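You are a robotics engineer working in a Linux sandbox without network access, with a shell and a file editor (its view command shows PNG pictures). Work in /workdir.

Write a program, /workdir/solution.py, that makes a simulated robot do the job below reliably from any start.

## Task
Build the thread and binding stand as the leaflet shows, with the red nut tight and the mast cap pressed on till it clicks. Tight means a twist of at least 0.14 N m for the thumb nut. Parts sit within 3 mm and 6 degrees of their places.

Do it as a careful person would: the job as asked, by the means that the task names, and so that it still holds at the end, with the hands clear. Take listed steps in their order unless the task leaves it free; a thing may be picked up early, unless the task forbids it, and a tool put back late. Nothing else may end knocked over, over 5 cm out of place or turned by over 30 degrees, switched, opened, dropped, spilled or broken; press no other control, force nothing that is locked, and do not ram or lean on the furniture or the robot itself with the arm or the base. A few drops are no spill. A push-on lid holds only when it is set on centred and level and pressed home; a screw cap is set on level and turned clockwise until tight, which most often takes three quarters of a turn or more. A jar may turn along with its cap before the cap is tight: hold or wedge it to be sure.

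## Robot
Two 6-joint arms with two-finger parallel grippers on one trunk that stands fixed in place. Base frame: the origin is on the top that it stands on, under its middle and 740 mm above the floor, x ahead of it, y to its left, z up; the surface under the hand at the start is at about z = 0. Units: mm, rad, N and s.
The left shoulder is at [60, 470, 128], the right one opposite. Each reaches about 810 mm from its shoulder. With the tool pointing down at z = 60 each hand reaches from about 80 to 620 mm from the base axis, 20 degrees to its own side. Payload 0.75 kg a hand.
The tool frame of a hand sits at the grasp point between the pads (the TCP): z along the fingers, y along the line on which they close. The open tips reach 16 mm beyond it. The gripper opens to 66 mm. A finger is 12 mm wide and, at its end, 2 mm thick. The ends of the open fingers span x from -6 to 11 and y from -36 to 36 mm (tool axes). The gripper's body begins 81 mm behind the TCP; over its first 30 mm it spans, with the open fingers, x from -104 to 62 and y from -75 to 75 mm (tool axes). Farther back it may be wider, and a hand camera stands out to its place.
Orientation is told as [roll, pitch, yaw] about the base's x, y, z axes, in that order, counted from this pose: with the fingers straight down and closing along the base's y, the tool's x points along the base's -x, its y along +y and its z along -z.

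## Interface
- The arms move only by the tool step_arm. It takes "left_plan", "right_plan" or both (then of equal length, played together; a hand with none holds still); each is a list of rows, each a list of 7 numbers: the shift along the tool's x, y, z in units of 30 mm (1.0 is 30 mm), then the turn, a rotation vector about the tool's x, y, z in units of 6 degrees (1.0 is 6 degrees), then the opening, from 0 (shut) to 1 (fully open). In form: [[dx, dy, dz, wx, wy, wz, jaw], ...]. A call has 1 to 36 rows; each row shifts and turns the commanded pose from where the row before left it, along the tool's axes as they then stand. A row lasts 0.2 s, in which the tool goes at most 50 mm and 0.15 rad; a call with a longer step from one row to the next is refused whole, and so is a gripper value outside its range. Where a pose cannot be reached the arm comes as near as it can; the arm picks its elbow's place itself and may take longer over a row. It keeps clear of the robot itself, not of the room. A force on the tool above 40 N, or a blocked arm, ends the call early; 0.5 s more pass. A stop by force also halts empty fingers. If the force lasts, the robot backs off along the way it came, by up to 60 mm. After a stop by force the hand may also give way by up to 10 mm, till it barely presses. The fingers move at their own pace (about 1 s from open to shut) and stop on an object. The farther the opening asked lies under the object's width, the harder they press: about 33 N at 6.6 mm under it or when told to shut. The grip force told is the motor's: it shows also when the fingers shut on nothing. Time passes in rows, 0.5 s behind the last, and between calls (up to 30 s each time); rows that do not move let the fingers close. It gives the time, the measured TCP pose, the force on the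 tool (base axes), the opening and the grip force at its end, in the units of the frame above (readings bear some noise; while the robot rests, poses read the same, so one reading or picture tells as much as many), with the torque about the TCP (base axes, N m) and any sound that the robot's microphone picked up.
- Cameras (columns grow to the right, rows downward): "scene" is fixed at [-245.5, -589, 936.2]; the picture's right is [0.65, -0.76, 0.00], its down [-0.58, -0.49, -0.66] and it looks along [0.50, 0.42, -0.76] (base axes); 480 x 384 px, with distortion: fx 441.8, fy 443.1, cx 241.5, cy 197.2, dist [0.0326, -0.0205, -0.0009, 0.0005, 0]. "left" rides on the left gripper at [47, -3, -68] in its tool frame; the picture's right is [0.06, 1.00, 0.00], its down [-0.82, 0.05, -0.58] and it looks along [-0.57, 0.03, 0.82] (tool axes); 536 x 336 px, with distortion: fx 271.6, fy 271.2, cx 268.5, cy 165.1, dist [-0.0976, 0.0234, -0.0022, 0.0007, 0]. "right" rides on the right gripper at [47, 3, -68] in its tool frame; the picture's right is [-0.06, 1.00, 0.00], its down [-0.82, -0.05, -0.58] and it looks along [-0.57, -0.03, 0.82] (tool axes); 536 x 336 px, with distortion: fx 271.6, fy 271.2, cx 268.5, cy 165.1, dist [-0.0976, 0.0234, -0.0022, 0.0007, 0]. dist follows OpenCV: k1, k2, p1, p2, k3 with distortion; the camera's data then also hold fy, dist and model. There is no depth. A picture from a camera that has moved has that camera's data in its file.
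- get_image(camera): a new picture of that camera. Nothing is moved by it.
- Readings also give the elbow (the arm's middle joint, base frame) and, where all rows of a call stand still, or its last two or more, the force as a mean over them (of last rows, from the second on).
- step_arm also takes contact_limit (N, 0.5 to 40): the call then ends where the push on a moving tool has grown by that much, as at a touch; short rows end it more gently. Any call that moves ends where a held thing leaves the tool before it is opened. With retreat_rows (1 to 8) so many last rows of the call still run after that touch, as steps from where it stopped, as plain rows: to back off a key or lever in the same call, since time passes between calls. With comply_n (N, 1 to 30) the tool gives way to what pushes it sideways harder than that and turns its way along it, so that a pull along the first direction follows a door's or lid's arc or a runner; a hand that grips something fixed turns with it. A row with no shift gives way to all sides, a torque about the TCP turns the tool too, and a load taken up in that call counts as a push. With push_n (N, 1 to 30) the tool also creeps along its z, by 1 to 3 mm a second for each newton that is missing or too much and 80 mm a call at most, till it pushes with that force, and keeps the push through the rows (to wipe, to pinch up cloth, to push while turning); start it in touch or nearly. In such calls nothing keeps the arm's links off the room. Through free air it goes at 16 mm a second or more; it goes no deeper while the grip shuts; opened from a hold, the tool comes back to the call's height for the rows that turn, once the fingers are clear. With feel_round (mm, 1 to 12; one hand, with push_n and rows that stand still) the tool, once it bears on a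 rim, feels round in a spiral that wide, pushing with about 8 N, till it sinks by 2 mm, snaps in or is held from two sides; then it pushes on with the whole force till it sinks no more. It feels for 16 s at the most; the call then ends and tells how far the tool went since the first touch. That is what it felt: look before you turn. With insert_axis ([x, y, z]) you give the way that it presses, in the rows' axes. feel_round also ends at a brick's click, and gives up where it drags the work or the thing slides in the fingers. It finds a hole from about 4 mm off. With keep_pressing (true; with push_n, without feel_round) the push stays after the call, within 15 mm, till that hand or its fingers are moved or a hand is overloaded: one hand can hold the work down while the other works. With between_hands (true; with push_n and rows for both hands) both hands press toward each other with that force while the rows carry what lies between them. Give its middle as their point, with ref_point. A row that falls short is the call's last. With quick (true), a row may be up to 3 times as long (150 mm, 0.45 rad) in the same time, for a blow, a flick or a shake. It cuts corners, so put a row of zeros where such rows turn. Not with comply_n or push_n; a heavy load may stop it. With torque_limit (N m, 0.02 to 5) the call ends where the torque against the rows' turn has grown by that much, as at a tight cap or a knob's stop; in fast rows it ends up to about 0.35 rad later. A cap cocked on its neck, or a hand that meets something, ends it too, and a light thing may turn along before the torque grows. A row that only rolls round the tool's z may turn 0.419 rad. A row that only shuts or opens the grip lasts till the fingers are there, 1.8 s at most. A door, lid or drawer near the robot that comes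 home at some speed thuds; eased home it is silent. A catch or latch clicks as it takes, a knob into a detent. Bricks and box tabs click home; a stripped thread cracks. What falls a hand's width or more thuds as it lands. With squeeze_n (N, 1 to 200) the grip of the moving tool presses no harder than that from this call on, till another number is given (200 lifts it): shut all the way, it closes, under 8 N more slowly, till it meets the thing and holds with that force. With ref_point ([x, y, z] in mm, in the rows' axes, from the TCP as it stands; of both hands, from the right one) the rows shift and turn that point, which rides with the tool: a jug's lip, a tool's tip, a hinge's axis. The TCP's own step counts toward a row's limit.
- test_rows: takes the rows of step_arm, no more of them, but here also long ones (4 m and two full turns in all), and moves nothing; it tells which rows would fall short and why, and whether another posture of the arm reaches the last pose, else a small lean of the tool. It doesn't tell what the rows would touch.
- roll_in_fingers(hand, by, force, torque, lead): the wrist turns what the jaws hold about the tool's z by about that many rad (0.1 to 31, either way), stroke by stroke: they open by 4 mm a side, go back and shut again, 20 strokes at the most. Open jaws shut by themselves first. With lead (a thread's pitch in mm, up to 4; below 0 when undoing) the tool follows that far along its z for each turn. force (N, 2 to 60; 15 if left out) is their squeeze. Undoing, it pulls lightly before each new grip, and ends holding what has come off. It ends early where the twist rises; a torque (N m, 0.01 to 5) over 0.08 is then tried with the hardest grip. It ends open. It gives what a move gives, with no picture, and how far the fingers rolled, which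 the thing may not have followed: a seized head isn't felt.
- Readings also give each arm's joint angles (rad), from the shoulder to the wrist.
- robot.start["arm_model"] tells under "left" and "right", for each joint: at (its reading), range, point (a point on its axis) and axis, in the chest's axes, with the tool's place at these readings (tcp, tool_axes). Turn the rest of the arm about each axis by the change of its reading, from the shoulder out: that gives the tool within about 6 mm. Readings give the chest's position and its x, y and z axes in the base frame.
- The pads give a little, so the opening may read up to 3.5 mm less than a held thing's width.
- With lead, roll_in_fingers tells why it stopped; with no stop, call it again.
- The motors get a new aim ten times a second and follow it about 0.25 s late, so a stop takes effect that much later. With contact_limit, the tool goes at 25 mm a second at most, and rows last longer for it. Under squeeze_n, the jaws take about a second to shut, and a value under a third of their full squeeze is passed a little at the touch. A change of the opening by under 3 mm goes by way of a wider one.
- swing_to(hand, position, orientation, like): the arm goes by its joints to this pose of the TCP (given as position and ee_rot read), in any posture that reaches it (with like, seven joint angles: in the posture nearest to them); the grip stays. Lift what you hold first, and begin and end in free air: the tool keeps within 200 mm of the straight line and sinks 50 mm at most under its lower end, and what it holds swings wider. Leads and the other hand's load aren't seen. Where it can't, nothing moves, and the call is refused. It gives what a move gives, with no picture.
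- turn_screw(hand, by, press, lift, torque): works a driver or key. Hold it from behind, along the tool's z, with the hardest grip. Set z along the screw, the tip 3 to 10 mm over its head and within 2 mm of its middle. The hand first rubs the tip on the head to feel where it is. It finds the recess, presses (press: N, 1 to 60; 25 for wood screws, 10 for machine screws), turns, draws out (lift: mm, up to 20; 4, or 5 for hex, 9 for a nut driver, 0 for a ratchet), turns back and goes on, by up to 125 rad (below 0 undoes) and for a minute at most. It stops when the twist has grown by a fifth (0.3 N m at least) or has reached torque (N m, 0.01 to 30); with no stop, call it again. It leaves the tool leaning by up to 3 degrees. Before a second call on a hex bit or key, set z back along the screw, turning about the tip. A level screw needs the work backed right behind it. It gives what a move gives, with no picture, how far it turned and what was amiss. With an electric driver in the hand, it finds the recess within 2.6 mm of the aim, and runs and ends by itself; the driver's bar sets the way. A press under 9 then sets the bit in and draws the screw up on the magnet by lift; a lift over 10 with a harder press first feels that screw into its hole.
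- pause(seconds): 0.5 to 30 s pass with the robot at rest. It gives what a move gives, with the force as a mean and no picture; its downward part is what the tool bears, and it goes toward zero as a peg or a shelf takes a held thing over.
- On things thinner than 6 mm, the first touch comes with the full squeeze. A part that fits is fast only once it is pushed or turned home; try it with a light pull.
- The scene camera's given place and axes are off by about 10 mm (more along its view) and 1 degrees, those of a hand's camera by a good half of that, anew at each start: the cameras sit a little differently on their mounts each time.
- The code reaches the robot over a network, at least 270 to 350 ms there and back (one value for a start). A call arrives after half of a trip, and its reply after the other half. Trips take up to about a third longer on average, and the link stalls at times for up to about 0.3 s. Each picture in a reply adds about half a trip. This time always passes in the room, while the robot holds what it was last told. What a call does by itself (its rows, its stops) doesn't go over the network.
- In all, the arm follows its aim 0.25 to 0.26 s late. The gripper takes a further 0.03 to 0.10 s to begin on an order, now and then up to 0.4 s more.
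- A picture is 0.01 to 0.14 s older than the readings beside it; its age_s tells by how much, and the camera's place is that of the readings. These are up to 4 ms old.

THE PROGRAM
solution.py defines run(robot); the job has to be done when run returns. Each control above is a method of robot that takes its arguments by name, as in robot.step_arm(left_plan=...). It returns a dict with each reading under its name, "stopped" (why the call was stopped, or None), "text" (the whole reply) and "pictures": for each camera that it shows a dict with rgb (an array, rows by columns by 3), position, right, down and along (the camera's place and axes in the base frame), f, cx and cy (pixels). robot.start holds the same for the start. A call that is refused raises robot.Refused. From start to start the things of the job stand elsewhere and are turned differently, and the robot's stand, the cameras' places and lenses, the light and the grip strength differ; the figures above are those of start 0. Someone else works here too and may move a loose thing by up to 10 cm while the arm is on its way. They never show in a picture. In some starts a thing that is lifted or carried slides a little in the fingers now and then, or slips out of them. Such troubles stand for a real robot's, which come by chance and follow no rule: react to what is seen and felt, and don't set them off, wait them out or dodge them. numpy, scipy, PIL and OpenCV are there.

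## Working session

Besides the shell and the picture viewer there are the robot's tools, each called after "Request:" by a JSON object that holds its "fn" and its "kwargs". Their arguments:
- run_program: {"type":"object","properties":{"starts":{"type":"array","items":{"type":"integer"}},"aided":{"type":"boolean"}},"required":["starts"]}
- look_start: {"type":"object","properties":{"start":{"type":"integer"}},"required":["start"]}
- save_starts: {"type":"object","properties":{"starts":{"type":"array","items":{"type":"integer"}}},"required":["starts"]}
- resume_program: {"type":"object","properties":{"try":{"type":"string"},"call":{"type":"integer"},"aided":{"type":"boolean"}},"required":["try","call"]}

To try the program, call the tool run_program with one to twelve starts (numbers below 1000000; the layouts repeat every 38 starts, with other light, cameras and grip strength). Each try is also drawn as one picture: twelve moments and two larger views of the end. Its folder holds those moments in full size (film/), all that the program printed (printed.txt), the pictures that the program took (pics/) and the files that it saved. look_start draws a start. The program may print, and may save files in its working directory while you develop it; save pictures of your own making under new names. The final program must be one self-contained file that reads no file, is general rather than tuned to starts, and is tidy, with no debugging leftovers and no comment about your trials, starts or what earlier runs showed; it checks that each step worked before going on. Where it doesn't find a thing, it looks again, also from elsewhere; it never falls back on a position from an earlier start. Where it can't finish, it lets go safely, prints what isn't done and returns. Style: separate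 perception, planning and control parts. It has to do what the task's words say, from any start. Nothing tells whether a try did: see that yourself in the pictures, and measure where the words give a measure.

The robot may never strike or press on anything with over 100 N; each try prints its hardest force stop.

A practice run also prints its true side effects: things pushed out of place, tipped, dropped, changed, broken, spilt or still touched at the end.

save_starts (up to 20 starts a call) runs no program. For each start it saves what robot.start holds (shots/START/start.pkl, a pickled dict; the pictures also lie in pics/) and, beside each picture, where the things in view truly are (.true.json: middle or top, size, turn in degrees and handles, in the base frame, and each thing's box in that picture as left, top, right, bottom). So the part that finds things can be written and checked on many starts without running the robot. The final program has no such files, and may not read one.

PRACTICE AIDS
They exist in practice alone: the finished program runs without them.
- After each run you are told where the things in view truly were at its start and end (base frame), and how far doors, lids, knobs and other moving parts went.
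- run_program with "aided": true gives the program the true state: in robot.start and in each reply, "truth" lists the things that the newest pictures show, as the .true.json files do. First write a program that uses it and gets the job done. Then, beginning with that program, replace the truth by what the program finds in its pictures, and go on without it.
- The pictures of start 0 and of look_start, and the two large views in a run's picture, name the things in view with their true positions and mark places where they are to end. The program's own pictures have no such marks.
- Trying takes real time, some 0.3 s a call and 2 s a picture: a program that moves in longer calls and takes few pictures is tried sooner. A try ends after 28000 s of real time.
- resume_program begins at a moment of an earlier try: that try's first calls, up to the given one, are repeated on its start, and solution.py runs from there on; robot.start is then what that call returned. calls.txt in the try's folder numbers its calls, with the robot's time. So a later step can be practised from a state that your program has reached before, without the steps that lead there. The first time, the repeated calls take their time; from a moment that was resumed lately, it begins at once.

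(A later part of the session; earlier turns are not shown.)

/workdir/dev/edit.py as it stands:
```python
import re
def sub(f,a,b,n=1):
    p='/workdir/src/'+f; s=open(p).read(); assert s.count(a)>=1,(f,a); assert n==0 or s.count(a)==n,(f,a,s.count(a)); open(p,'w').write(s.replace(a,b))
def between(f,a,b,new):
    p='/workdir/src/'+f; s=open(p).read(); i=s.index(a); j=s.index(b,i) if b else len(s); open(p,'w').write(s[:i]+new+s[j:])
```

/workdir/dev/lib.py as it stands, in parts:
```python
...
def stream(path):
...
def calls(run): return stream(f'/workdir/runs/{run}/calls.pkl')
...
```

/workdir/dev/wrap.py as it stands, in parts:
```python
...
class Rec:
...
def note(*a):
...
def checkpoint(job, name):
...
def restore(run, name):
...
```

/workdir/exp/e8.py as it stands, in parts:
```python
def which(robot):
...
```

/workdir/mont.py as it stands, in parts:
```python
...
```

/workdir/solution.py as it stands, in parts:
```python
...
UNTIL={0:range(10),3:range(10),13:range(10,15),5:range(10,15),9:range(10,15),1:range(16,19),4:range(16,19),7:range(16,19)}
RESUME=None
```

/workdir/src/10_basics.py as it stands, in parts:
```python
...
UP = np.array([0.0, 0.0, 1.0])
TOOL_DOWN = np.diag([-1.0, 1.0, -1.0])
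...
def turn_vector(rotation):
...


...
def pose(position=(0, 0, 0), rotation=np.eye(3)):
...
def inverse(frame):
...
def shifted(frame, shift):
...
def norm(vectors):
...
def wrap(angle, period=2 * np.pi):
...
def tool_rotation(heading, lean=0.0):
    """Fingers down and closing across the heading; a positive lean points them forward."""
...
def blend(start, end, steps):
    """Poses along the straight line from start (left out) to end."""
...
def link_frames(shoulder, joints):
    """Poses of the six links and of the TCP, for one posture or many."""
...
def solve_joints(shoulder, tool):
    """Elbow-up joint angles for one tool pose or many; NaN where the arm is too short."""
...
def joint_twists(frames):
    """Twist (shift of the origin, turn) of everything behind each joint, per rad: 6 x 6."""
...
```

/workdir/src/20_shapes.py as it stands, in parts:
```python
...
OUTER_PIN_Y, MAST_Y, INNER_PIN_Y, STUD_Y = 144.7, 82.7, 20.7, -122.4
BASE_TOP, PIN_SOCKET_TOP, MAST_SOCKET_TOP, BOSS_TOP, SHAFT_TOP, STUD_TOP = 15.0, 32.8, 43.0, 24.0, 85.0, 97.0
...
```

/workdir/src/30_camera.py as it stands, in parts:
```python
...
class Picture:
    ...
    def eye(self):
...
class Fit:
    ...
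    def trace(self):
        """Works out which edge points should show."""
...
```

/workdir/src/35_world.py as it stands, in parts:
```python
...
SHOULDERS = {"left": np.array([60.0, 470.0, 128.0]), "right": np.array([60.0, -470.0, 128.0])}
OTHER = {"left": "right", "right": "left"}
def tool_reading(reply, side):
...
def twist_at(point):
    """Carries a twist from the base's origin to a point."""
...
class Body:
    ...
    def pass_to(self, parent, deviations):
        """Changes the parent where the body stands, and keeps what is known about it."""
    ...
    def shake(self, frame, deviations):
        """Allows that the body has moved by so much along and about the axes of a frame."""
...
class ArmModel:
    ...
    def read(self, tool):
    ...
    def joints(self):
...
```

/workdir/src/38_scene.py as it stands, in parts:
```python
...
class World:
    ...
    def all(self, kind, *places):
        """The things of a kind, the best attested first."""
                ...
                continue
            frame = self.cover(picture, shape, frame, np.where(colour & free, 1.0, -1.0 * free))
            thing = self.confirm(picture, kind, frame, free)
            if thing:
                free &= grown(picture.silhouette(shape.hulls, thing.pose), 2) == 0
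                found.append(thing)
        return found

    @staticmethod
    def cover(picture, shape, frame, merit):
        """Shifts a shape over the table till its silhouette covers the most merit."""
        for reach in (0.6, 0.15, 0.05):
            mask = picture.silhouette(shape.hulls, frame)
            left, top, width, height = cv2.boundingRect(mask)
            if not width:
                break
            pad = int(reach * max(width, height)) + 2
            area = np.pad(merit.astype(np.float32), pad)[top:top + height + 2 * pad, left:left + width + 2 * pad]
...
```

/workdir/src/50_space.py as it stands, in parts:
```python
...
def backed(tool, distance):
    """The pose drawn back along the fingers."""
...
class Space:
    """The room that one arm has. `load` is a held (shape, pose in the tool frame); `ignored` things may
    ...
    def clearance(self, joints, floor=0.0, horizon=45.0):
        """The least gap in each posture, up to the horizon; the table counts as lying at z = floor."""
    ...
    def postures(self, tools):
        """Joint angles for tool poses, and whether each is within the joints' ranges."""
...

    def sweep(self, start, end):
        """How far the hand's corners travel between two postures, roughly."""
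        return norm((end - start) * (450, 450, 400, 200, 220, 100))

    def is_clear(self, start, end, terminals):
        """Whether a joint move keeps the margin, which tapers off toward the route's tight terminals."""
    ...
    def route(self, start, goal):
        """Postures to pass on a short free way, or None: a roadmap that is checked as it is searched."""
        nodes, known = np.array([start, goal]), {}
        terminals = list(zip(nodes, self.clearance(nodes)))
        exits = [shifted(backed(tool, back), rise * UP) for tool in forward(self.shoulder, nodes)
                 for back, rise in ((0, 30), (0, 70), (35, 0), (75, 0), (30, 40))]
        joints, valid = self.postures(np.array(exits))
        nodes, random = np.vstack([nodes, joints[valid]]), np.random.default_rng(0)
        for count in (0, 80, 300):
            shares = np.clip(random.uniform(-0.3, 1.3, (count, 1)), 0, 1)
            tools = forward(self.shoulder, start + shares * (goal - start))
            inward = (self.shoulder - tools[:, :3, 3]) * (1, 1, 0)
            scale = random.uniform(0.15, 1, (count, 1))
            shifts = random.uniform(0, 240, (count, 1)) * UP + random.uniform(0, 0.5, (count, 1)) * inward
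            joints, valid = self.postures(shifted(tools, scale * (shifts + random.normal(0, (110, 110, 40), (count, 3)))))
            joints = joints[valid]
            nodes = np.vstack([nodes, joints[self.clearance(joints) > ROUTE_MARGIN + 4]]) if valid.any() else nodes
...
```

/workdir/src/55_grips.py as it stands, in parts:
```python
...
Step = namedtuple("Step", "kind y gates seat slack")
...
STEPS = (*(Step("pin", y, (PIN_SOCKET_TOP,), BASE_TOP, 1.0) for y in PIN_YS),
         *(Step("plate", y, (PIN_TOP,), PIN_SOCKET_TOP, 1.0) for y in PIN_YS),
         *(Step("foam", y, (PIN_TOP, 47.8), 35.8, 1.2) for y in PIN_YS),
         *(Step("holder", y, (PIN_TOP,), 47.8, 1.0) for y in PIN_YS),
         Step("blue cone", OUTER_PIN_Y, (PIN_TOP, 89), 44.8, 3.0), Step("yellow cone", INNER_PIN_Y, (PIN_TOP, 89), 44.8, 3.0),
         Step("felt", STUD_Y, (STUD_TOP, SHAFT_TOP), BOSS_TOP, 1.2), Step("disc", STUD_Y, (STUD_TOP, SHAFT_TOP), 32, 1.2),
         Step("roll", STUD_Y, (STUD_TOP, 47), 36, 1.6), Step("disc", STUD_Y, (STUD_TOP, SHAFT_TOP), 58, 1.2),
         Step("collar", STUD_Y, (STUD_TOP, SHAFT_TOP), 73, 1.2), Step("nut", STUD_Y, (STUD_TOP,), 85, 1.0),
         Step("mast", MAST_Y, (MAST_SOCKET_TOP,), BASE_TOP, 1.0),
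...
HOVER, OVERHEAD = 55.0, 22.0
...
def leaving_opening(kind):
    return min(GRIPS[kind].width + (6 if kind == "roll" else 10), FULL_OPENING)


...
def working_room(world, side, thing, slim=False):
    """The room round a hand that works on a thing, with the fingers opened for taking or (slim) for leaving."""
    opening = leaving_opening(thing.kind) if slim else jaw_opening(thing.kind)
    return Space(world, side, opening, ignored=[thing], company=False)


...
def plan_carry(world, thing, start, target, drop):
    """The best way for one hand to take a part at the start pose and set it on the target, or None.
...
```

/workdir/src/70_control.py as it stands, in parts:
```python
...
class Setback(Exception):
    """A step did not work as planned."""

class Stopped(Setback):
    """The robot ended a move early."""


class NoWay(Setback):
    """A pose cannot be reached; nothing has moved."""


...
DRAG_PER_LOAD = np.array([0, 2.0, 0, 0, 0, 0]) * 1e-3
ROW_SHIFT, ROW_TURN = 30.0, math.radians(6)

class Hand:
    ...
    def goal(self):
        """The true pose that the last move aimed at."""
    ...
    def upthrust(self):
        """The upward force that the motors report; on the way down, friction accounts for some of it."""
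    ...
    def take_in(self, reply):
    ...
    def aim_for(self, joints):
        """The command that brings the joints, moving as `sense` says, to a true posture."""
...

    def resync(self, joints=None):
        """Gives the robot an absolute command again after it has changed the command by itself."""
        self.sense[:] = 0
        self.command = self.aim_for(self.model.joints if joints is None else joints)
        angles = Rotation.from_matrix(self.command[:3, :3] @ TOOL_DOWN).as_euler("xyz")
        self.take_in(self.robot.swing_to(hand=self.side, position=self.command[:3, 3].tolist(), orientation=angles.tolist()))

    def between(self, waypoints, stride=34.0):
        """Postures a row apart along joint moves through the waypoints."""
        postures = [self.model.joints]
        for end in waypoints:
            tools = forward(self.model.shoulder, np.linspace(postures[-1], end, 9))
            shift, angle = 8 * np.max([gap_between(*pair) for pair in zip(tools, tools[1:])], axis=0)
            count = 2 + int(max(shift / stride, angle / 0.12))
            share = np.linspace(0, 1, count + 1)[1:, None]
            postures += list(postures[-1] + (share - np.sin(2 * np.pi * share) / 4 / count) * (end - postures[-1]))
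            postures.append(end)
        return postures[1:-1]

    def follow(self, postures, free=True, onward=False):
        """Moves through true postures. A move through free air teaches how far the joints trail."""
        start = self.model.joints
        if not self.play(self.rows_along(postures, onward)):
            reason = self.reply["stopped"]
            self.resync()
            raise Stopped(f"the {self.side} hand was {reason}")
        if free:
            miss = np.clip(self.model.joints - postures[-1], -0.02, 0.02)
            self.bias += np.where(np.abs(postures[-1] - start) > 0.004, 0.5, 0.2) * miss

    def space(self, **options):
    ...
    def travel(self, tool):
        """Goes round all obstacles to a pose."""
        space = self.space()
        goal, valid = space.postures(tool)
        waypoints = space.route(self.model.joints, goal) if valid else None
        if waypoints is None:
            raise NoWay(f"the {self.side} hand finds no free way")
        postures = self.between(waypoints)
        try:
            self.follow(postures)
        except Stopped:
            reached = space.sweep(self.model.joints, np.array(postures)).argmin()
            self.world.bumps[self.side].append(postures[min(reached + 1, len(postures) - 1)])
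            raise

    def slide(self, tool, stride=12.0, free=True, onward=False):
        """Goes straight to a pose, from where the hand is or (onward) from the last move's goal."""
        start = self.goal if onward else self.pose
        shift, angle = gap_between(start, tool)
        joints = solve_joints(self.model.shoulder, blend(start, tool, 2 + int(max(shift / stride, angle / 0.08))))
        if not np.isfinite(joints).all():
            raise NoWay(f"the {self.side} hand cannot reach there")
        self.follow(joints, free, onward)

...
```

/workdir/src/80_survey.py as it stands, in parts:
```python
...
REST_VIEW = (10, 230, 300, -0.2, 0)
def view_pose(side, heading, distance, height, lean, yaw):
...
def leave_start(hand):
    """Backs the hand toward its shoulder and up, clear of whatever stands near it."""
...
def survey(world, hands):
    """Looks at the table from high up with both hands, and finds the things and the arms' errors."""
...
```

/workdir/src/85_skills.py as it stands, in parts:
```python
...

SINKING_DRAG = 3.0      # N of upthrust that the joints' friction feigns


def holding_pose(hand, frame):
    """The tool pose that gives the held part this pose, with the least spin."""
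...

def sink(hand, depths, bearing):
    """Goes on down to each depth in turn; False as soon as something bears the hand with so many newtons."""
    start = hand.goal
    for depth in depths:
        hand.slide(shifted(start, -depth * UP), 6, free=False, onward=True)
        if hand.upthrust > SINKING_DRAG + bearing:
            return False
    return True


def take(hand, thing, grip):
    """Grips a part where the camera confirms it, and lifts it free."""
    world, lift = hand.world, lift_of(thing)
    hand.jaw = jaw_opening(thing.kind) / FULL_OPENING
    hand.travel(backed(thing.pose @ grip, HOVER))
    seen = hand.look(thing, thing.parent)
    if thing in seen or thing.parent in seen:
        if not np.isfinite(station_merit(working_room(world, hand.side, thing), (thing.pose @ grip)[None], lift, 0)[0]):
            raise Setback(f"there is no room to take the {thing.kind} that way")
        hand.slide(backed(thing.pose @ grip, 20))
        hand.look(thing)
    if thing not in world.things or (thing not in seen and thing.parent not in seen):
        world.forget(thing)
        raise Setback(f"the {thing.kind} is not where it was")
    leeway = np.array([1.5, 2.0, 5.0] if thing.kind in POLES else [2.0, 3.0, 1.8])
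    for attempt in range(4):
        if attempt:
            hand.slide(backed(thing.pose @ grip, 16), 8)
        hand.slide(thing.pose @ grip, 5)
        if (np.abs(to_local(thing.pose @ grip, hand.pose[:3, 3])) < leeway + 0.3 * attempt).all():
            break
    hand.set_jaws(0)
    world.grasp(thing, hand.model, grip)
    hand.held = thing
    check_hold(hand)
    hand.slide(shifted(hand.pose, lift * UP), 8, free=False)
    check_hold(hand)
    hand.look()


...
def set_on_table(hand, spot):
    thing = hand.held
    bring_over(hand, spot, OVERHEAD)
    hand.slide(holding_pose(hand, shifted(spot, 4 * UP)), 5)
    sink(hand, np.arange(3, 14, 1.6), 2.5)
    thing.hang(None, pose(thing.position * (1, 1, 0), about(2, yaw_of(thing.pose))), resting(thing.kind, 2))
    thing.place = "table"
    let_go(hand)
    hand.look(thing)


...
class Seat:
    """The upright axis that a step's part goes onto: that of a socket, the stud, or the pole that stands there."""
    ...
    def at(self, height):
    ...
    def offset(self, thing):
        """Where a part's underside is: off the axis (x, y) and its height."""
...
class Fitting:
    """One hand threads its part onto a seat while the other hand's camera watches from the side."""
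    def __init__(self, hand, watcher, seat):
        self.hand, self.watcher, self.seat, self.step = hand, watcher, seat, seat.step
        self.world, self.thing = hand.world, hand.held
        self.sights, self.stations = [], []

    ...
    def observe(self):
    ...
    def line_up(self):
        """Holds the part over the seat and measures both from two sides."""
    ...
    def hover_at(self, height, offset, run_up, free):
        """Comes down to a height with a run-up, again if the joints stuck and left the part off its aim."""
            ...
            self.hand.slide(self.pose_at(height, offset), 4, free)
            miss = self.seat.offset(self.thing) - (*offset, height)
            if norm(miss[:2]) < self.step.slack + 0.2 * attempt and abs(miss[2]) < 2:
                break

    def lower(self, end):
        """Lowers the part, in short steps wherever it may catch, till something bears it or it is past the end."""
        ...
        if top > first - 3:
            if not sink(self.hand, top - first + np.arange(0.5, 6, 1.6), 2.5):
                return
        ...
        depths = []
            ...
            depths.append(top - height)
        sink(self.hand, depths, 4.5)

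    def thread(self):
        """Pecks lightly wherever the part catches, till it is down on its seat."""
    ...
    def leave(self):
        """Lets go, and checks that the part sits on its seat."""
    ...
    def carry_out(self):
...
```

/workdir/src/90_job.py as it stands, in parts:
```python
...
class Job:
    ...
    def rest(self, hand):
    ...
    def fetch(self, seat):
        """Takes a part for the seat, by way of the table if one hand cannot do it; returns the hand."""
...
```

```bash
cd /workdir && cat > /tmp/a.py <<'E'
exec(open('/workdir/dev/lib.py').read())
import re
D=[]
for run in sorted(glob.glob('runs/01[89]_*')):
    run=run[5:]; M=list(stream(f'runs/{run}/moves.pkl')); ns=[int(l.split()[0]) for l in open(f'runs/{run}/trace.txt') if '   move' in l]
    R={n:r for n,nm,k,r in calls(run) if n in ns and not r.pop('pictures',None) is 0}
    for n,(side,q0,P,sense,b,load,e,free) in zip(ns,M):
        r=R[n]; q=solve_joints(SHOULDERS[side],tool_reading(r,side)); F=link_frames(SHOULDERS[side],q)
        J=twist_at(F[6][:3,3])@joint_twists(F); J[:3]*=1e-3
        W=np.r_[r[side+'_ft_force'],r[side+'_ft_torque']]
        D.append((run,side,n,free,sense,load,J,W,P[-1]-q0,e))
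pickle.dump(D,open('/tmp/fr.pkl','wb')); print(len(D))
E
python /tmp/a.py 2>&1 | tail -1; cat > /tmp/b.py <<'E'
exec(open('/workdir/dev/lib.py').read())
D=pickle.load(open('/tmp/fr.pkl','rb')); F=[d for d in D if d[3]]
S=np.array([d[4] for d in F]); L=np.array([d[5] for d in F]); T=np.array([d[6].T@d[7] for d in F]); dq=np.array([d[8] for d in F])
for j in range(6):
    m=np.abs(dq[:,j])>0.02; A=np.c_[S[m,j],S[m,j]*np.abs(L[m,j]),np.ones(m.sum()),L[m,j]]; c=np.linalg.lstsq(A,T[m,j],rcond=None)[0]
    print(j,m.sum(),c.round(3),np.std(T[m,j]-A@c).round(3),np.std(T[m,j]).round(3))
for key in sorted({d[:2] for d in F}):
    k=np.array([d[:2]==key for d in F]); print(key,k.sum(),[round(float(np.median((T[:,j]*S[:,j])[k&(np.abs(dq[:,j])>0.02)])),2) for j in range(5)]) if k.sum()>15 else 0
E
python /tmp/b.py
```

```text
1666
0 274 [-0.1  0.   0.   0. ] 0.868 0.874
1 437 [-1.26  0.17 -0.56  0.03] 0.869 0.963
2 641 [ 4.9  -1.97  0.88 -0.26] 1.128 2.167
3 222 [-0.   -0.45 -0.    0.1 ] 0.267 0.308
4 692 [-0.21  2.72 -0.1  -2.62] 1.661 1.846
5 287 [ 0.01  0.87 -0.    1.52] 0.042 0.042
('018_start0', 'left') 30 [-0.08, -0.09, -1.78, -0.08, -0.02]
('018_start0', 'right') 18 [-0.05, -0.27, -1.84, -0.1, -0.86]
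('018_start1', 'left') 31 [-0.05, -0.74, -1.47, -0.1, 0.01]
('018_start2', 'left') 59 [-0.13, -0.9, -0.93, -0.01, -0.09]
('018_start2', 'right') 25 [-0.05, -0.07, -2.12, -0.07, -1.36]
('018_start3', 'left') 22 [-0.08, -1.3, -1.73, -0.17, -0.01]
('018_start3', 'right') 57 [0.2, -0.09, -1.21, -0.13, 0.14]
('019_start1', 'left') 24 [-0.08, -0.03, -2.08, -0.07, 1.04]
('019_start1', 'right') 57 [0.12, -0.37, -3.87, 0.09, 3.18]
('019_start3', 'left') 36 [-0.07, -0.57, -2.08, 0.04, 0.3]
('019_start3', 'right') 45 [-0.12, -0.2, -1.4, -0.04, 0.01]
('019_start4', 'left') 104 [-0.16, 0.57, -3.63, -0.1, 3.22]
('019_start4', 'right') 79 [-0.05, -0.18, -3.71, -0.08, 2.98]
('019_start7', 'left') 22 [-0.06, 0.11, -2.46, -0.13, 0.79]
('019_start7', 'right') 18 [0.51, -0.02, -2.32, -0.14, -0.92]
('019_start9', 'right') 16 [0.14, -1.09, -2.32, nan, 0.24]
numpy/_core/fromnumeric.py:3860: RuntimeWarning: Mean of empty slice.
  return _methods._mean(a, axis=axis, dtype=dtype,
numpy/_core/_methods.py:144: RuntimeWarning: invalid value encountered in scalar divide
  ret = ret.dtype.type(ret / rcount)
```

```bash
cd /workdir && cat > /tmp/b.py <<'E'
exec(open('/workdir/dev/lib.py').read())
D=pickle.load(open('/tmp/fr.pkl','rb')); F=[d for d in D if d[3] and np.abs(d[8][:3]).min()>0.012]
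W=np.array([d[7] for d in F]); print(len(F),W.std(0))
def maps(J):
    Jw=J[:3].copy(); 
    yield 'pinvJv',np.linalg.pinv(J[:3].T)
    yield 'first3',np.c_[np.linalg.inv(J[:3,:3].T),np.zeros((3,3))]
    yield 'full',np.linalg.inv(J.T)[:3]
    for lam in (0.02,0.05,0.1): yield 'damped%g'%lam,(np.linalg.solve(J@J.T+lam**2*np.eye(6),J))[:3]
for i,(name,_) in enumerate(maps(F[0][6])):
    A=[]
    for d in F:
        M=list(maps(d[6]))[i][1]; s=np.sign(d[8])*(np.abs(d[8])>0.002); s=d[4]
        A.append(np.c_[M*s,(M*s*np.abs(d[5]))[:,1:3]])
    A=np.array(A); c=np.linalg.lstsq(A.reshape(-1,8),W[:,:3].ravel(),rcond=None)[0]; res=W[:,:3]-A@c
    print(name,c.round(2),res.std(0),1.48*np.median(np.abs(res),0))
E
python /tmp/b.py
```

```text
264 [5.71 6.39 3.18 0.14 0.15 0.11]
pinvJv [-0.12 -0.62 -0.82 -0.35  0.16  0.   -0.18 -0.49] [2.99 3.16 2.68] [2.   2.26 2.29]
first3 [-0.11 -0.15 -0.1  -0.    0.    0.   -0.17 -0.33] [2.11 2.45 2.93] [1.56 1.4  2.71]
full [-0.06 -1.    0.01  0.15 -0.07 -0.12 -0.04 -0.2 ] [1.76 2.06 1.46] [1.38 1.84 0.97]
damped0.02 [-0.06 -0.88 -0.26  0.09 -0.1  -0.09 -0.07 -0.15] [1.58 1.91 1.37] [1.32 1.6  0.9 ]
damped0.05 [-0.05 -0.56 -0.87 -0.06 -0.16  0.01 -0.15 -0.05] [1.43 1.74 1.27] [1.04 1.03 1.07]
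damped0.1 [-0.06 -0.26 -1.21 -0.23 -0.12  0.15 -0.27 -0.12] [1.91 2.15 1.74] [1.   1.2  2.07]
```

```bash
cd /workdir && cat >> /tmp/c.py <<'E'
E
cat > /tmp/c.py <<'E'
exec(open('/workdir/dev/lib.py').read()); exec(open('/workdir/dev/wrap.py').read()); note=print
job=restore('019_start0','2'); w=job.world; h=job.hands['left']
for n,nm,k,r in calls('019_start0'):
    if n==104: h.take_in(r)
seat=Seat(w,STEPS[2]); th=min(w.all('plate'),key=lambda t:norm(t.position-(390,230,0)))
c=plan_carry(w,th,th.pose,seat.at(32.8),seat.drop); sp=h.space(); goal,ok=sp.postures(backed(th.pose@c.grip,HOVER))
q0=h.model.joints
for dz in (30,70,120,200):
    q,ok=sp.postures(shifted(h.pose,dz*UP)); print(dz,q,ok,sp.clearance(q[None]),sp.is_clear(q0,q,[(q0,45)]))
print(sp.clearance(np.linspace(q0,goal,20)))
cnt=[0]; ic=sp.is_clear
def f(*a):
    cnt[0]+=1; return ic(*a)
sp.is_clear=f
t=time.time(); print(sp.route(q0,goal),cnt,time.time()-t)
r=view_pose('left',*REST_VIEW); qr=sp.postures(r)[0]; print(sp.route(q0,qr),sp.route(qr,goal))
E
python /tmp/c.py
```

```text
30 [-1.58  0.85  0.86  0.82  1.68 -1.84] True [45.] True
70 [-1.58  0.83  0.76  0.83  1.76 -1.75] True [45.] True
120 [-1.58  0.86  0.54  0.87  1.89 -1.6 ] True [45.] True
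200 [-1.58  0.    0.    0.    0.    0.  ] False [45.] True
[ 45.    43.27  39.43  19.78   0.53  -5.05  -9.5  -14.58  -6.89  10.83   4.62   2.59  11.92   6.22  -8.01 -22.   -10.93   7.4   18.12  27.36]
None [709] 6.091014623641968
[[-1.62  0.87  0.72  0.83  1.79 -1.78]
 [-0.18 -0.29  1.64 -0.    1.98 -0.01]] [[-0.64  0.27  1.73 -0.    1.14 -0.11]]
```

```bash
cd /workdir && cat > /tmp/e.py <<'E'
exec(open('/workdir/dev/edit.py').read())
f='50_space.py'
sub(f,'''        nodes, random = np.vstack([nodes, joints[valid]]), np.random.default_rng(0)
''','''        tucked = [(end[0], lift, bend, 0, 1.7, end[5]) for end in nodes for lift, bend in ((-0.15, 1.45), (0.15, 0.95))]
        nodes, random = np.vstack([nodes, joints[valid], tucked]), np.random.default_rng(0)
''')
f='55_grips.py'
sub(f,'''(6 if kind == "roll" else 10)''','''(5 if kind == "roll" else 10)''')
sub(f,'''leaving_opening(thing.kind) if slim''','''leaving_opening(thing.kind) - 5 if slim''')
sub(f,'(STUD_TOP, 47), 36, 1.6)','(STUD_TOP, 46.3), 35.3, 1.6)')
sub(f,'BOSS_TOP, 1.2), Step("disc", STUD_Y, (STUD_TOP, SHAFT_TOP), 32, 1.2)','BOSS_TOP, 1.2), Step("disc", STUD_Y, (STUD_TOP, SHAFT_TOP), 31.4, 1.2)')
sub(f,'SHAFT_TOP), 58, 1.2)','SHAFT_TOP), 57.4, 1.2)')
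sub(f,'SHAFT_TOP), 73, 1.2)','SHAFT_TOP), 72.4, 1.2)')
f='70_control.py'
sub(f,'''        if free:
            miss =''','''        if free and norm(self.pose[:3, 3] - self.goal[:3, 3]) > FELL_SHORT:
            self.world.bumps[self.side].append(self.posture)
            self.resync()
            raise Stopped(f"the {self.side} hand fell short")
        if free:
            miss =''')
sub(f,'''ROW_SHIFT, ROW_TURN =''','''FELL_SHORT = 12.0
ROW_SHIFT, ROW_TURN =''')
between(f,'''        try:
            self.follow(postures)''','''    def slide''','''        self.follow(postures)

''')
sub(f,'''        postures = self.between(waypoints)
        self.follow(postures)
''','''        self.follow(self.between(waypoints))
''')
sub(f,'''            reason = self.reply["stopped"]
            self.resync()
            raise Stopped(''','''            reason = self.reply["stopped"]
            if free:
                reached = Space.sweep(self.model.joints, np.array(postures)).argmin()
                self.world.bumps[self.side].append(postures[min(reached + 1, len(postures) - 1)])
            self.resync()
            raise Setback(''')
sub(f,'raise Stopped(f"the {self.side} hand fell','raise Setback(f"the {self.side} hand fell')
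between(f,'class Stopped','class NoWay','')
between(f,'    def resync(self','    def between','''    def resync(self):
        """Gives the robot an absolute command again after it has changed the command by itself."""
        self.sense[:], self.posture = 0, self.model.joints
        for rise in (0, 15, 40, 80):
            self.command = shifted(self.aim_for(self.model.joints), rise * UP)
            angles = Rotation.from_matrix(self.command[:3, :3] @ TOOL_DOWN).as_euler("xyz")
            with suppress(self.robot.Refused):
                return self.take_in(self.robot.swing_to(hand=self.side, position=self.command[:3, 3].tolist(), orientation=angles.tolist()))
        self.command = tool_reading(self.reply, self.side)

''')
sub('50_space.py','    def sweep(self, start, end):','    @staticmethod\n    def sweep(start, end):')
f='85_skills.py'
sub(f,'''SINKING_DRAG = 3.0      # N of upthrust that the joints' friction feigns


''','')
between(f,'def sink(','def take(','''def sinking_drag(hand):
    """The upthrust that the joints' friction feigns, read after a free descent."""
    return np.clip(hand.upthrust, 2, 9)


def sink(hand, depths, upthrust):
    """Goes on down to each depth in turn; False as soon as the hand meets that much upthrust."""
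    start = hand.goal
    for depth in depths:
        hand.slide(shifted(start, -depth * UP), 6, free=False, onward=True)
        if hand.upthrust > upthrust:
            return False
    return True


''')
sub(f,'sink(hand, np.arange(3, 14, 1.6), 2.5)','sink(hand, np.arange(3, 14, 1.6), sinking_drag(hand) + 3)')
sub(f,'np.arange(0.5, 6, 1.6), 2.5)','np.arange(0.5, 6, 1.6), self.drag + 3)')
sub(f,'sink(self.hand, depths, 4.5)','sink(self.hand, depths, self.drag + 4.5)')
sub(f,'self.sights, self.stations = [], []','self.sights, self.stations, self.drag = [], [], 0.0')
sub(f,'''            miss = self.seat.offset(self.thing) - (*offset, height)
''','''            self.drag = sinking_drag(self.hand) if free else self.drag
            miss = self.seat.offset(self.thing) - (*offset, height)
''')
E
python /tmp/e.py && cat > exp/e9.py <<'E'
exec(open('/workdir/exp/e8.py').read().split('def run')[0])
def probe(job):
    h=job.hands['right']; S=SHOULDERS['right']
    def test(spot,heading,lean,z0=190):
        T=pose((*spot,z0),tool_rotation(heading,np.radians(lean))); rows=[]; c=h.command
        for nxt in [*blend(c,T,2)]+[shifted(T,-d*UP) for d in range(10,z0-5,10)]:
            s=inverse(c)@nxt; rows.append([*(s[:3,3]/30).tolist(),*(turn_vector(s[:3,:3])/ROW_TURN).tolist(),0.7]); c=nxt
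        try: r=h.robot.test_rows(right_plan=rows); note('PROBE',np.round(spot),round(np.degrees(heading)),lean,r['text'].replace('\n','|')[:700])
        except Exception as e: note('PROBE refused',e)
    for r in (110,130,150,175,200):
        for hd in (0,60,90,130,165,-90):
            for lean in (0,-15,-30,20): test(S[:2]+r*np.array([np.cos(.3),np.sin(.3)]),.3+np.radians(hd),lean)
    for spot in ((70,0),(100,0),(130,0),(70,-80),(100,-80),(30,-120)):
        for hd in (0,90,180): test(np.array(spot),np.radians(hd),0)
def nut(job):
    seat=Seat(job.world,STEPS[15]); hand=job.fetch(seat); watcher=job.hands[OTHER[hand.side]]; job.rest(watcher)
    F=Fitting(hand,watcher,seat); F.line_up(); F.hover_at(99.5,(0,0),12,True); F.lower(80); F.observe(); note('nut',seat.offset(F.thing),hand.upthrust,hand.pose[:3,3])
    job.F=F; checkpoint(job,'nut')
    for by in (3,6.3,12,31,31,31):
        r=hand.take_in(hand.robot.roll_in_fingers(hand=hand.side,by=by,lead=1.25,torque=0.25)); note('ROLL',r['text'].replace('\n','|')[-900:],[k for k in r if k[:4] not in ('left','righ')])
        if F.thing.parent is not seat.base: F.thing.pass_to(seat.base,[.3,.3,.3,.01,.01,.01]); F.thing.place='stand'; hand.held=None
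        F.thing.shake(seat.at(90),[.5,.5,3,.02,.02,0]); seen=F.observe(); note('nut',F.thing in seen,seat.offset(F.thing),hand.pose[:3,3])
        if 'twist' in r['text'] and seat.offset(F.thing)[2]<87: break
def cap(job):
    seat=Seat(job.world,STEPS[18]); hand=job.fetch(seat); watcher=job.hands[OTHER[hand.side]]; job.rest(watcher)
    F=Fitting(hand,watcher,seat); F.line_up(); F.thread(); job.F=F; checkpoint(job,'cap')
    for i in range(10):
        sink(hand,[2],99); F.observe(); note('cap',seat.offset(F.thing),hand.upthrust,hand.pose[:3,3],[k for k in hand.reply if k[:4] not in ('left','righ')])
        if hand.upthrust>32 or 'click' in hand.reply['text']: break
    hand.slide(hand.pose,free=False); F.leave()
def run(robot):
    robot=Rec(robot)
    try:
        if RESUME: job=restore(*RESUME)
        else:
            job=Job(robot); job.start=which(robot)
            if job.start==2:
                for h in job.hands.values(): leave_start(h)
                return probe(job)
            survey(job.world,list(job.hands.values())); checkpoint(job,'0')
        for i in UNTIL[job.start]:
            if i<job.done: continue
            note('=====',i,STEPS[i].kind); {15:nut,18:cap}.get(i,lambda j:j.carry_out(STEPS[i]))(job); job.done=i+1; checkpoint(job,str(job.done))
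    except Exception as e: note('CRASH',traceback.format_exc()); print('crash',repr(e)[:100])
E
./mk.sh e9 "{0:[0,2,4,6,8],6:[1,3,5,7,9],13:range(10,16),5:range(10,16),4:range(16,19),7:range(16,19)}"
```

```text
(no output)
```

Request:
{"fn": "run_program", "kwargs": {"starts": [0,6,13,5,4,7,2]}}

```text
start 0: the program ran to its end; ended at 3 s after 2 calls; force stops 0; side effects: none; picture: runs/020_start0/film.png
truly, at the start (base frame, mm): spool pin middle [405.0, 90.0, 56.0], turned -90.0 degrees; cone plate middle [97.0, 271.0, 8.0], turned -28.0 degrees; foam ring middle [257.0, 233.0, 5.0], turned 45.0 degrees; cone holder middle [455.0, -18.0, 21.0], turned -1.0 degrees; blue thread cone middle [193.0, 402.0, 60.0], turned -123.0 degrees; spool pin middle [405.0, 42.0, 56.0], turned -90.0 degrees; cone plate middle [384.0, 232.0, 8.0], turned -84.0 degrees; foam ring middle [142.0, -346.0, 5.0], turned -144.0 degrees; cone holder middle [180.0, -156.0, 21.0], turned 46.0 degrees; yellow thread cone middle [412.0, 426.0, 60.0], turned 166.0 degrees; felt brake ring middle [396.0, -587.0, 4.0], turned -97.0 degrees; reel disc middle [290.0, -339.0, 8.0], turned -173.0 degrees; reel disc middle [447.0, -414.0, 8.0], turned 89.0 degrees; small binding roll middle [283.0, -488.0, 11.0], turned -80.0 degrees; brass collar middle [399.0, -286.0, 6.0], turned 160.0 degrees; square mast middle [405.0, 138.0, 129.0], turned -90.0 degrees
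truly, at the end (base frame, mm): spool pin middle [405.0, 90.0, 56.0], turned -90.0 degrees; cone plate middle [97.0, 271.0, 8.0], turned -28.0 degrees; foam ring middle [257.0, 233.0, 5.0], turned 45.0 degrees; cone holder middle [455.0, -18.0, 21.0], turned -1.0 degrees; blue thread cone middle [193.0, 402.0, 60.0], turned -123.0 degrees; spool pin middle [405.0, 42.0, 56.0], turned -90.0 degrees; cone plate middle [384.0, 232.0, 8.0], turned -84.0 degrees; foam ring middle [142.0, -346.0, 5.0], turned -144.0 degrees; cone holder middle [180.0, -156.0, 21.0], turned 46.0 degrees; yellow thread cone middle [412.0, 426.0, 60.0], turned 166.0 degrees; felt brake ring middle [396.0, -587.0, 4.0], turned -97.0 degrees; reel disc middle [290.0, -339.0, 8.0], turned -173.0 degrees; reel disc middle [447.0, -414.0, 8.0], turned 89.0 degrees; small binding roll middle [283.0, -488.0, 11.0], turned -80.0 degrees; brass collar middle [399.0, -286.0, 6.0], turned 160.0 degrees; square mast middle [405.0, 138.0, 129.0], turned -90.0 degrees
crash Setback('the left hand fell short')

start 6: the program ran to its end; ended at 442 s after 211 calls; force stops 0; side effects: none; picture: runs/020_start6/film.png
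truly, at the start (base frame, mm): spool pin middle [531.0, 33.0, 56.0], turned -95.0 degrees; cone plate middle [353.0, 268.0, 8.0], turned 159.0 degrees; foam ring middle [104.0, 151.0, 5.0], turned 61.0 degrees; cone holder middle [505.0, -74.0, 21.0], turned 82.0 degrees; blue thread cone middle [378.0, 415.0, 60.0], turned 11.0 degrees; spool pin middle [526.0, -15.0, 56.0], turned -95.0 degrees; cone plate middle [557.0, 206.0, 8.0], turned -1.0 degrees; foam ring middle [213.0, 56.0, 5.0], turned -171.0 degrees; cone holder middle [223.0, -42.0, 21.0], turned 109.0 degrees; yellow thread cone middle [488.0, 322.0, 60.0], turned 111.0 degrees; felt brake ring middle [235.0, -499.0, 4.0], turned 107.0 degrees; reel disc middle [346.0, -390.0, 8.0], turned -93.0 degrees; reel disc middle [495.0, -395.0, 8.0], turned -90.0 degrees; small binding roll middle [417.0, -535.0, 11.0], turned -106.0 degrees; brass collar middle [479.0, -277.0, 6.0], turned -158.0 degrees; square mast middle [535.0, 80.0, 129.0], turned -95.0 degrees
truly, at the end (base frame, mm): spool pin middle [531.0, 33.0, 56.0], turned -95.0 degrees; cone plate middle [353.0, 268.0, 8.0], turned 159.0 degrees; foam ring middle [104.0, 151.0, 5.0], turned 61.0 degrees; cone holder middle [505.0, -74.0, 21.0], turned 82.0 degrees; blue thread cone middle [378.0, 415.0, 60.0], turned 11.0 degrees; cone plate middle [340.0, -78.0, 40.0], turned -30.0 degrees; foam ring middle [341.0, -77.0, 40.0], turned 174.0 degrees; yellow thread cone middle [342.0, -78.0, 105.0], turned 67.0 degrees; felt brake ring middle [235.0, -499.0, 4.0], turned 107.0 degrees; reel disc middle [346.0, -390.0, 8.0], turned -93.0 degrees; reel disc middle [495.0, -395.0, 8.0], turned -90.0 degrees; small binding roll middle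 [417.0, -535.0, 11.0], turned -106.0 degrees; square mast middle [535.0, 80.0, 129.0], turned -95.0 degrees; guide arm middle [495.0, -194.0, 6.0], turned -144.0 degrees; thumb nut middle [53.0, -322.0, 8.0], turned -103.0 degrees; mast cap middle [450.0, -82.0, 8.0], turned -91.0 degrees

start 13: the program ran to its end; ended at 663 s after 286 calls; force stops 0; side effects: none; picture: runs/020_start13/film.png
truly, at the start (base frame, mm): spool pin middle [487.0, 261.0, 56.0], turned -78.0 degrees; cone plate middle [644.0, 464.0, 8.0], turned 108.0 degrees; foam ring middle [123.0, 221.0, 5.0], turned -150.0 degrees; cone holder middle [492.0, -71.0, 21.0], turned 18.0 degrees; blue thread cone middle [246.0, 529.0, 60.0], turned 39.0 degrees; spool pin middle [497.0, 214.0, 56.0], turned -78.0 degrees; cone plate middle [410.0, 421.0, 8.0], turned -83.0 degrees; foam ring middle [218.0, 163.0, 5.0], turned 18.0 degrees; cone holder middle [149.0, -77.0, 21.0], turned 83.0 degrees; yellow thread cone middle [227.0, 382.0, 60.0], turned -3.0 degrees; felt brake ring middle [417.0, -351.0, 4.0], turned 112.0 degrees; reel disc middle [172.0, -263.0, 8.0], turned -69.0 degrees; reel disc middle [454.0, -187.0, 8.0], turned 93.0 degrees; small binding roll middle [514.0, -410.0, 11.0], turned -178.0 degrees; brass collar middle [497.0, 139.0, 6.0], turned 47.0 degrees; square mast middle [478.0, 308.0, 129.0], turned -78.0 degrees
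truly, at the end (base frame, mm): cone plate middle [644.0, 464.0, 8.0], turned 108.0 degrees; foam ring middle [123.0, 221.0, 5.0], turned -150.0 degrees; cone holder middle [492.0, -71.0, 21.0], turned 18.0 degrees; blue thread cone middle [246.0, 529.0, 60.0], turned 39.0 degrees; spool pin middle [497.0, 214.0, 56.0], turned -78.0 degrees; cone plate middle [410.0, 421.0, 8.0], turned -83.0 degrees; foam ring middle [218.0, 163.0, 5.0], turned 18.0 degrees; cone holder middle [149.0, -77.0, 21.0], turned 83.0 degrees; yellow thread cone middle [227.0, 382.0, 60.0], turned -3.0 degrees; reel disc middle [340.0, -20.0, 40.0], turned 171.0 degrees; reel disc middle [340.0, -20.0, 65.0], turned 107.0 degrees; small binding roll middle [340.0, -21.0, 46.0], turned -115.0 degrees; brass collar middle [340.0, -20.0, 78.0], turned 48.0 degrees; square mast middle [478.0, 308.0, 129.0], turned -78.0 degrees; guide arm middle [450.0, 74.0, 6.0], turned -87.0 degrees; thumb nut middle [340.0, -20.0, 100.0], turned 104.0 degrees

start 5: the program ran to its end; ended at 708 s after 261 calls; force stops 0; side effects: none; picture: runs/020_start5/film.png
truly, at the start (base frame, mm): spool pin middle [461.0, 108.0, 56.0], turned -99.0 degrees; cone plate middle [392.0, 335.0, 8.0], turned 56.0 degrees; foam ring middle [195.0, 57.0, 5.0], turned -82.0 degrees; cone holder middle [279.0, -297.0, 21.0], turned 177.0 degrees; blue thread cone middle [517.0, 264.0, 60.0], turned -152.0 degrees; spool pin middle [454.0, 61.0, 56.0], turned -99.0 degrees; cone plate middle [190.0, 187.0, 8.0], turned 5.0 degrees; foam ring middle [91.0, -83.0, 5.0], turned 76.0 degrees; cone holder middle [140.0, -215.0, 21.0], turned 31.0 degrees; yellow thread cone middle [217.0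, 378.0, 60.0], turned -124.0 degrees; felt brake ring middle [495.0, -304.0, 4.0], turned -168.0 degrees; reel disc middle [328.0, -411.0, 8.0], turned 105.0 degrees; reel disc middle [496.0, -435.0, 8.0], turned -177.0 degrees; small binding roll middle [509.0, -595.0, 11.0], turned 20.0 degrees; brass collar middle [450.0, -129.0, 6.0], turned 0.0 degrees; square mast middle [469.0, 155.0, 129.0], turned -99.0 degrees
truly, at the end (base frame, mm): spool pin middle [461.0, 108.0, 56.0], turned -99.0 degrees; cone plate middle [392.0, 335.0, 8.0], turned 56.0 degrees; foam ring middle [195.0, 57.0, 5.0], turned -82.0 degrees; cone holder middle [279.0, -297.0, 21.0], turned 177.0 degrees; blue thread cone middle [517.0, 264.0, 60.0], turned -152.0 degrees; spool pin middle [454.0, 61.0, 56.0], turned -99.0 degrees; cone plate middle [190.0, 187.0, 8.0], turned 5.0 degrees; foam ring middle [91.0, -83.0, 5.0], turned 76.0 degrees; cone holder middle [140.0, -215.0, 21.0], turned 31.0 degrees; yellow thread cone middle [217.0, 378.0, 60.0], turned -124.0 degrees; reel disc middle [340.0, -170.0, 65.0], turned 135.0 degrees; reel disc middle [340.0, -169.0, 40.0], turned -132.0 degrees; small binding roll middle [340.0, -170.0, 46.0], turned 80.0 degrees; brass collar middle [340.0, -169.0, 78.0], turned -16.0 degrees; square mast middle [469.0, 155.0, 129.0], turned -99.0 degrees; guide arm middle [496.0, -82.0, 6.0], turned -175.0 degrees

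start 4: the program ran to its end; ended at 323 s after 166 calls; force stops 0; side effects: none; picture: runs/020_start4/film.png
truly, at the start (base frame, mm): spool pin middle [451.0, 102.0, 56.0], turned -85.0 degrees; cone plate middle [470.0, 472.0, 8.0], turned 32.0 degrees; cone holder middle [126.0, -314.0, 21.0], turned -67.0 degrees; blue thread cone middle [274.0, 460.0, 60.0], turned -5.0 degrees; spool pin middle [455.0, 54.0, 56.0], turned -85.0 degrees; cone plate middle [448.0, 265.0, 8.0], turned -78.0 degrees; foam ring middle [291.0, 257.0, 5.0], turned -27.0 degrees; cone holder middle [88.0, -88.0, 21.0], turned -59.0 degrees; yellow thread cone middle [574.0, 138.0, 60.0], turned -123.0 degrees; felt brake ring middle [557.0, -446.0, 4.0], turned -10.0 degrees; reel disc middle [324.0, -339.0, 8.0], turned -86.0 degrees; reel disc middle [500.0, -336.0, 8.0], turned -82.0 degrees; small binding roll middle [303.0, -568.0, 11.0], turned -96.0 degrees; brass collar middle [164.0, -74.0, 6.0], turned 119.0 degrees; square mast middle [447.0, 150.0, 129.0], turned -85.0 degrees; guide arm middle [228.0, 69.0, 6.0], turned -107.0 degrees
truly, at the end (base frame, mm): spool pin middle [451.0, 102.0, 56.0], turned -85.0 degrees; cone plate middle [470.0, 472.0, 8.0], turned 32.0 degrees; foam ring middle [98.0, 294.0, 5.0], turned -75.0 degrees; cone holder middle [126.0, -314.0, 21.0], turned -67.0 degrees; blue thread cone middle [274.0, 460.0, 60.0], turned -5.0 degrees; spool pin middle [455.0, 54.0, 56.0], turned -85.0 degrees; cone plate middle [448.0, 265.0, 8.0], turned -78.0 degrees; foam ring middle [291.0, 257.0, 5.0], turned -27.0 degrees; cone holder middle [88.0, -88.0, 21.0], turned -59.0 degrees; yellow thread cone middle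 [574.0, 138.0, 60.0], turned -123.0 degrees; felt brake ring middle [557.0, -446.0, 4.0], turned -10.0 degrees; reel disc middle [324.0, -339.0, 8.0], turned -86.0 degrees; reel disc middle [500.0, -336.0, 8.0], turned -82.0 degrees; small binding roll middle [303.0, -568.0, 11.0], turned -96.0 degrees; brass collar middle [164.0, -74.0, 6.0], turned 119.0 degrees; square mast middle [340.0, 35.0, 138.0], turned -180.0 degrees

start 7: the program ran to its end; ended at 345 s after 180 calls; force stops 0; side effects: none; picture: runs/020_start7/film.png
truly, at the start (base frame, mm): spool pin middle [491.0, 129.0, 56.0], turned -65.0 degrees; cone plate middle [70.0, 181.0, 8.0], turned 25.0 degrees; foam ring middle [185.0, 90.0, 5.0], turned 3.0 degrees; cone holder middle [108.0, 14.0, 21.0], turned -154.0 degrees; blue thread cone middle [648.0, 227.0, 60.0], turned -150.0 degrees; spool pin middle [511.0, 86.0, 56.0], turned -65.0 degrees; cone plate middle [318.0, 296.0, 8.0], turned 151.0 degrees; foam ring middle [183.0, 2.0, 5.0], turned 0.0 degrees; cone holder middle [115.0, -72.0, 21.0], turned 175.0 degrees; yellow thread cone middle [321.0, 461.0, 60.0], turned -172.0 degrees; felt brake ring middle [536.0, -528.0, 4.0], turned -147.0 degrees; reel disc middle [337.0, -304.0, 8.0], turned 11.0 degrees; reel disc middle [495.0, -295.0, 8.0], turned -90.0 degrees; small binding roll middle [301.0, -468.0, 11.0], turned 96.0 degrees; brass collar middle [218.0, -69.0, 6.0], turned 113.0 degrees; square mast middle [471.0, 173.0, 129.0], turned -65.0 degrees
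truly, at the end (base frame, mm): spool pin middle [491.0, 129.0, 56.0], turned -65.0 degrees; cone plate middle [70.0, 181.0, 8.0], turned 25.0 degrees; foam ring middle [185.0, 90.0, 5.0], turned 3.0 degrees; cone holder middle [108.0, 14.0, 21.0], turned -154.0 degrees; blue thread cone middle [648.0, 227.0, 60.0], turned -150.0 degrees; spool pin middle [511.0, 86.0, 56.0], turned -65.0 degrees; cone plate middle [318.0, 296.0, 8.0], turned 151.0 degrees; foam ring middle [183.0, 2.0, 5.0], turned 0.0 degrees; cone holder middle [115.0, -72.0, 21.0], turned 175.0 degrees; yellow thread cone middle [321.0, 461.0, 60.0], turned -172.0 degrees; felt brake ring middle [536.0, -528.0, 4.0], turned -147.0 degrees; reel disc middle [337.0, -304.0, 8.0], turned 11.0 degrees; reel disc middle [495.0, -295.0, 8.0], turned -90.0 degrees; small binding roll middle [301.0, -468.0, 11.0], turned 96.0 degrees; brass collar middle [218.0, -69.0, 6.0], turned 113.0 degrees; square mast middle [340.0, 85.0, 138.0], turned -90.0 degrees

start 2: the program ran to its end; ended at 60 s after 144 calls; force stops 0; side effects: none; picture: runs/020_start2/film.png
truly, at the start (base frame, mm): spool pin middle [416.0, 168.0, 56.0], turned -81.0 degrees; cone plate middle [252.0, 376.0, 8.0], turned 148.0 degrees; foam ring middle [149.0, 168.0, 5.0], turned 73.0 degrees; cone holder middle [152.0, -1.0, 21.0], turned -169.0 degrees; blue thread cone middle [76.0, 325.0, 60.0], turned 92.0 degrees; spool pin middle [423.0, 120.0, 56.0], turned -81.0 degrees; cone plate middle [415.0, 346.0, 8.0], turned -6.0 degrees; foam ring middle [91.0, 75.0, 5.0], turned -90.0 degrees; cone holder middle [141.0, -138.0, 21.0], turned 27.0 degrees; yellow thread cone middle [507.0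, 526.0, 60.0], turned -157.0 degrees; felt brake ring middle [407.0, -450.0, 4.0], turned 35.0 degrees; reel disc middle [281.0, -239.0, 8.0], turned -91.0 degrees; reel disc middle [438.0, -217.0, 8.0], turned -2.0 degrees; small binding roll middle [226.0, -461.0, 11.0], turned -132.0 degrees; brass collar middle [340.0, -404.0, 6.0], turned -13.0 degrees; square mast middle [409.0, 215.0, 129.0], turned -81.0 degrees
truly, at the end (base frame, mm): spool pin middle [416.0, 168.0, 56.0], turned -81.0 degrees; cone plate middle [252.0, 376.0, 8.0], turned 148.0 degrees; foam ring middle [149.0, 168.0, 5.0], turned 73.0 degrees; cone holder middle [152.0, -1.0, 21.0], turned -169.0 degrees; blue thread cone middle [76.0, 325.0, 60.0], turned 92.0 degrees; spool pin middle [423.0, 120.0, 56.0], turned -81.0 degrees; cone plate middle [415.0, 346.0, 8.0], turned -6.0 degrees; foam ring middle [91.0, 75.0, 5.0], turned -90.0 degrees; cone holder middle [141.0, -138.0, 21.0], turned 27.0 degrees; yellow thread cone middle [507.0, 526.0, 60.0], turned -157.0 degrees; felt brake ring middle [407.0, -450.0, 4.0], turned 35.0 degrees; reel disc middle [281.0, -239.0, 8.0], turned -91.0 degrees; reel disc middle [438.0, -217.0, 8.0], turned -2.0 degrees; small binding roll middle [226.0, -461.0, 11.0], turned -132.0 degrees; brass collar middle [340.0, -404.0, 6.0], turned -13.0 degrees; square mast middle [409.0, 215.0, 129.0], turned -81.0 degrees
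```

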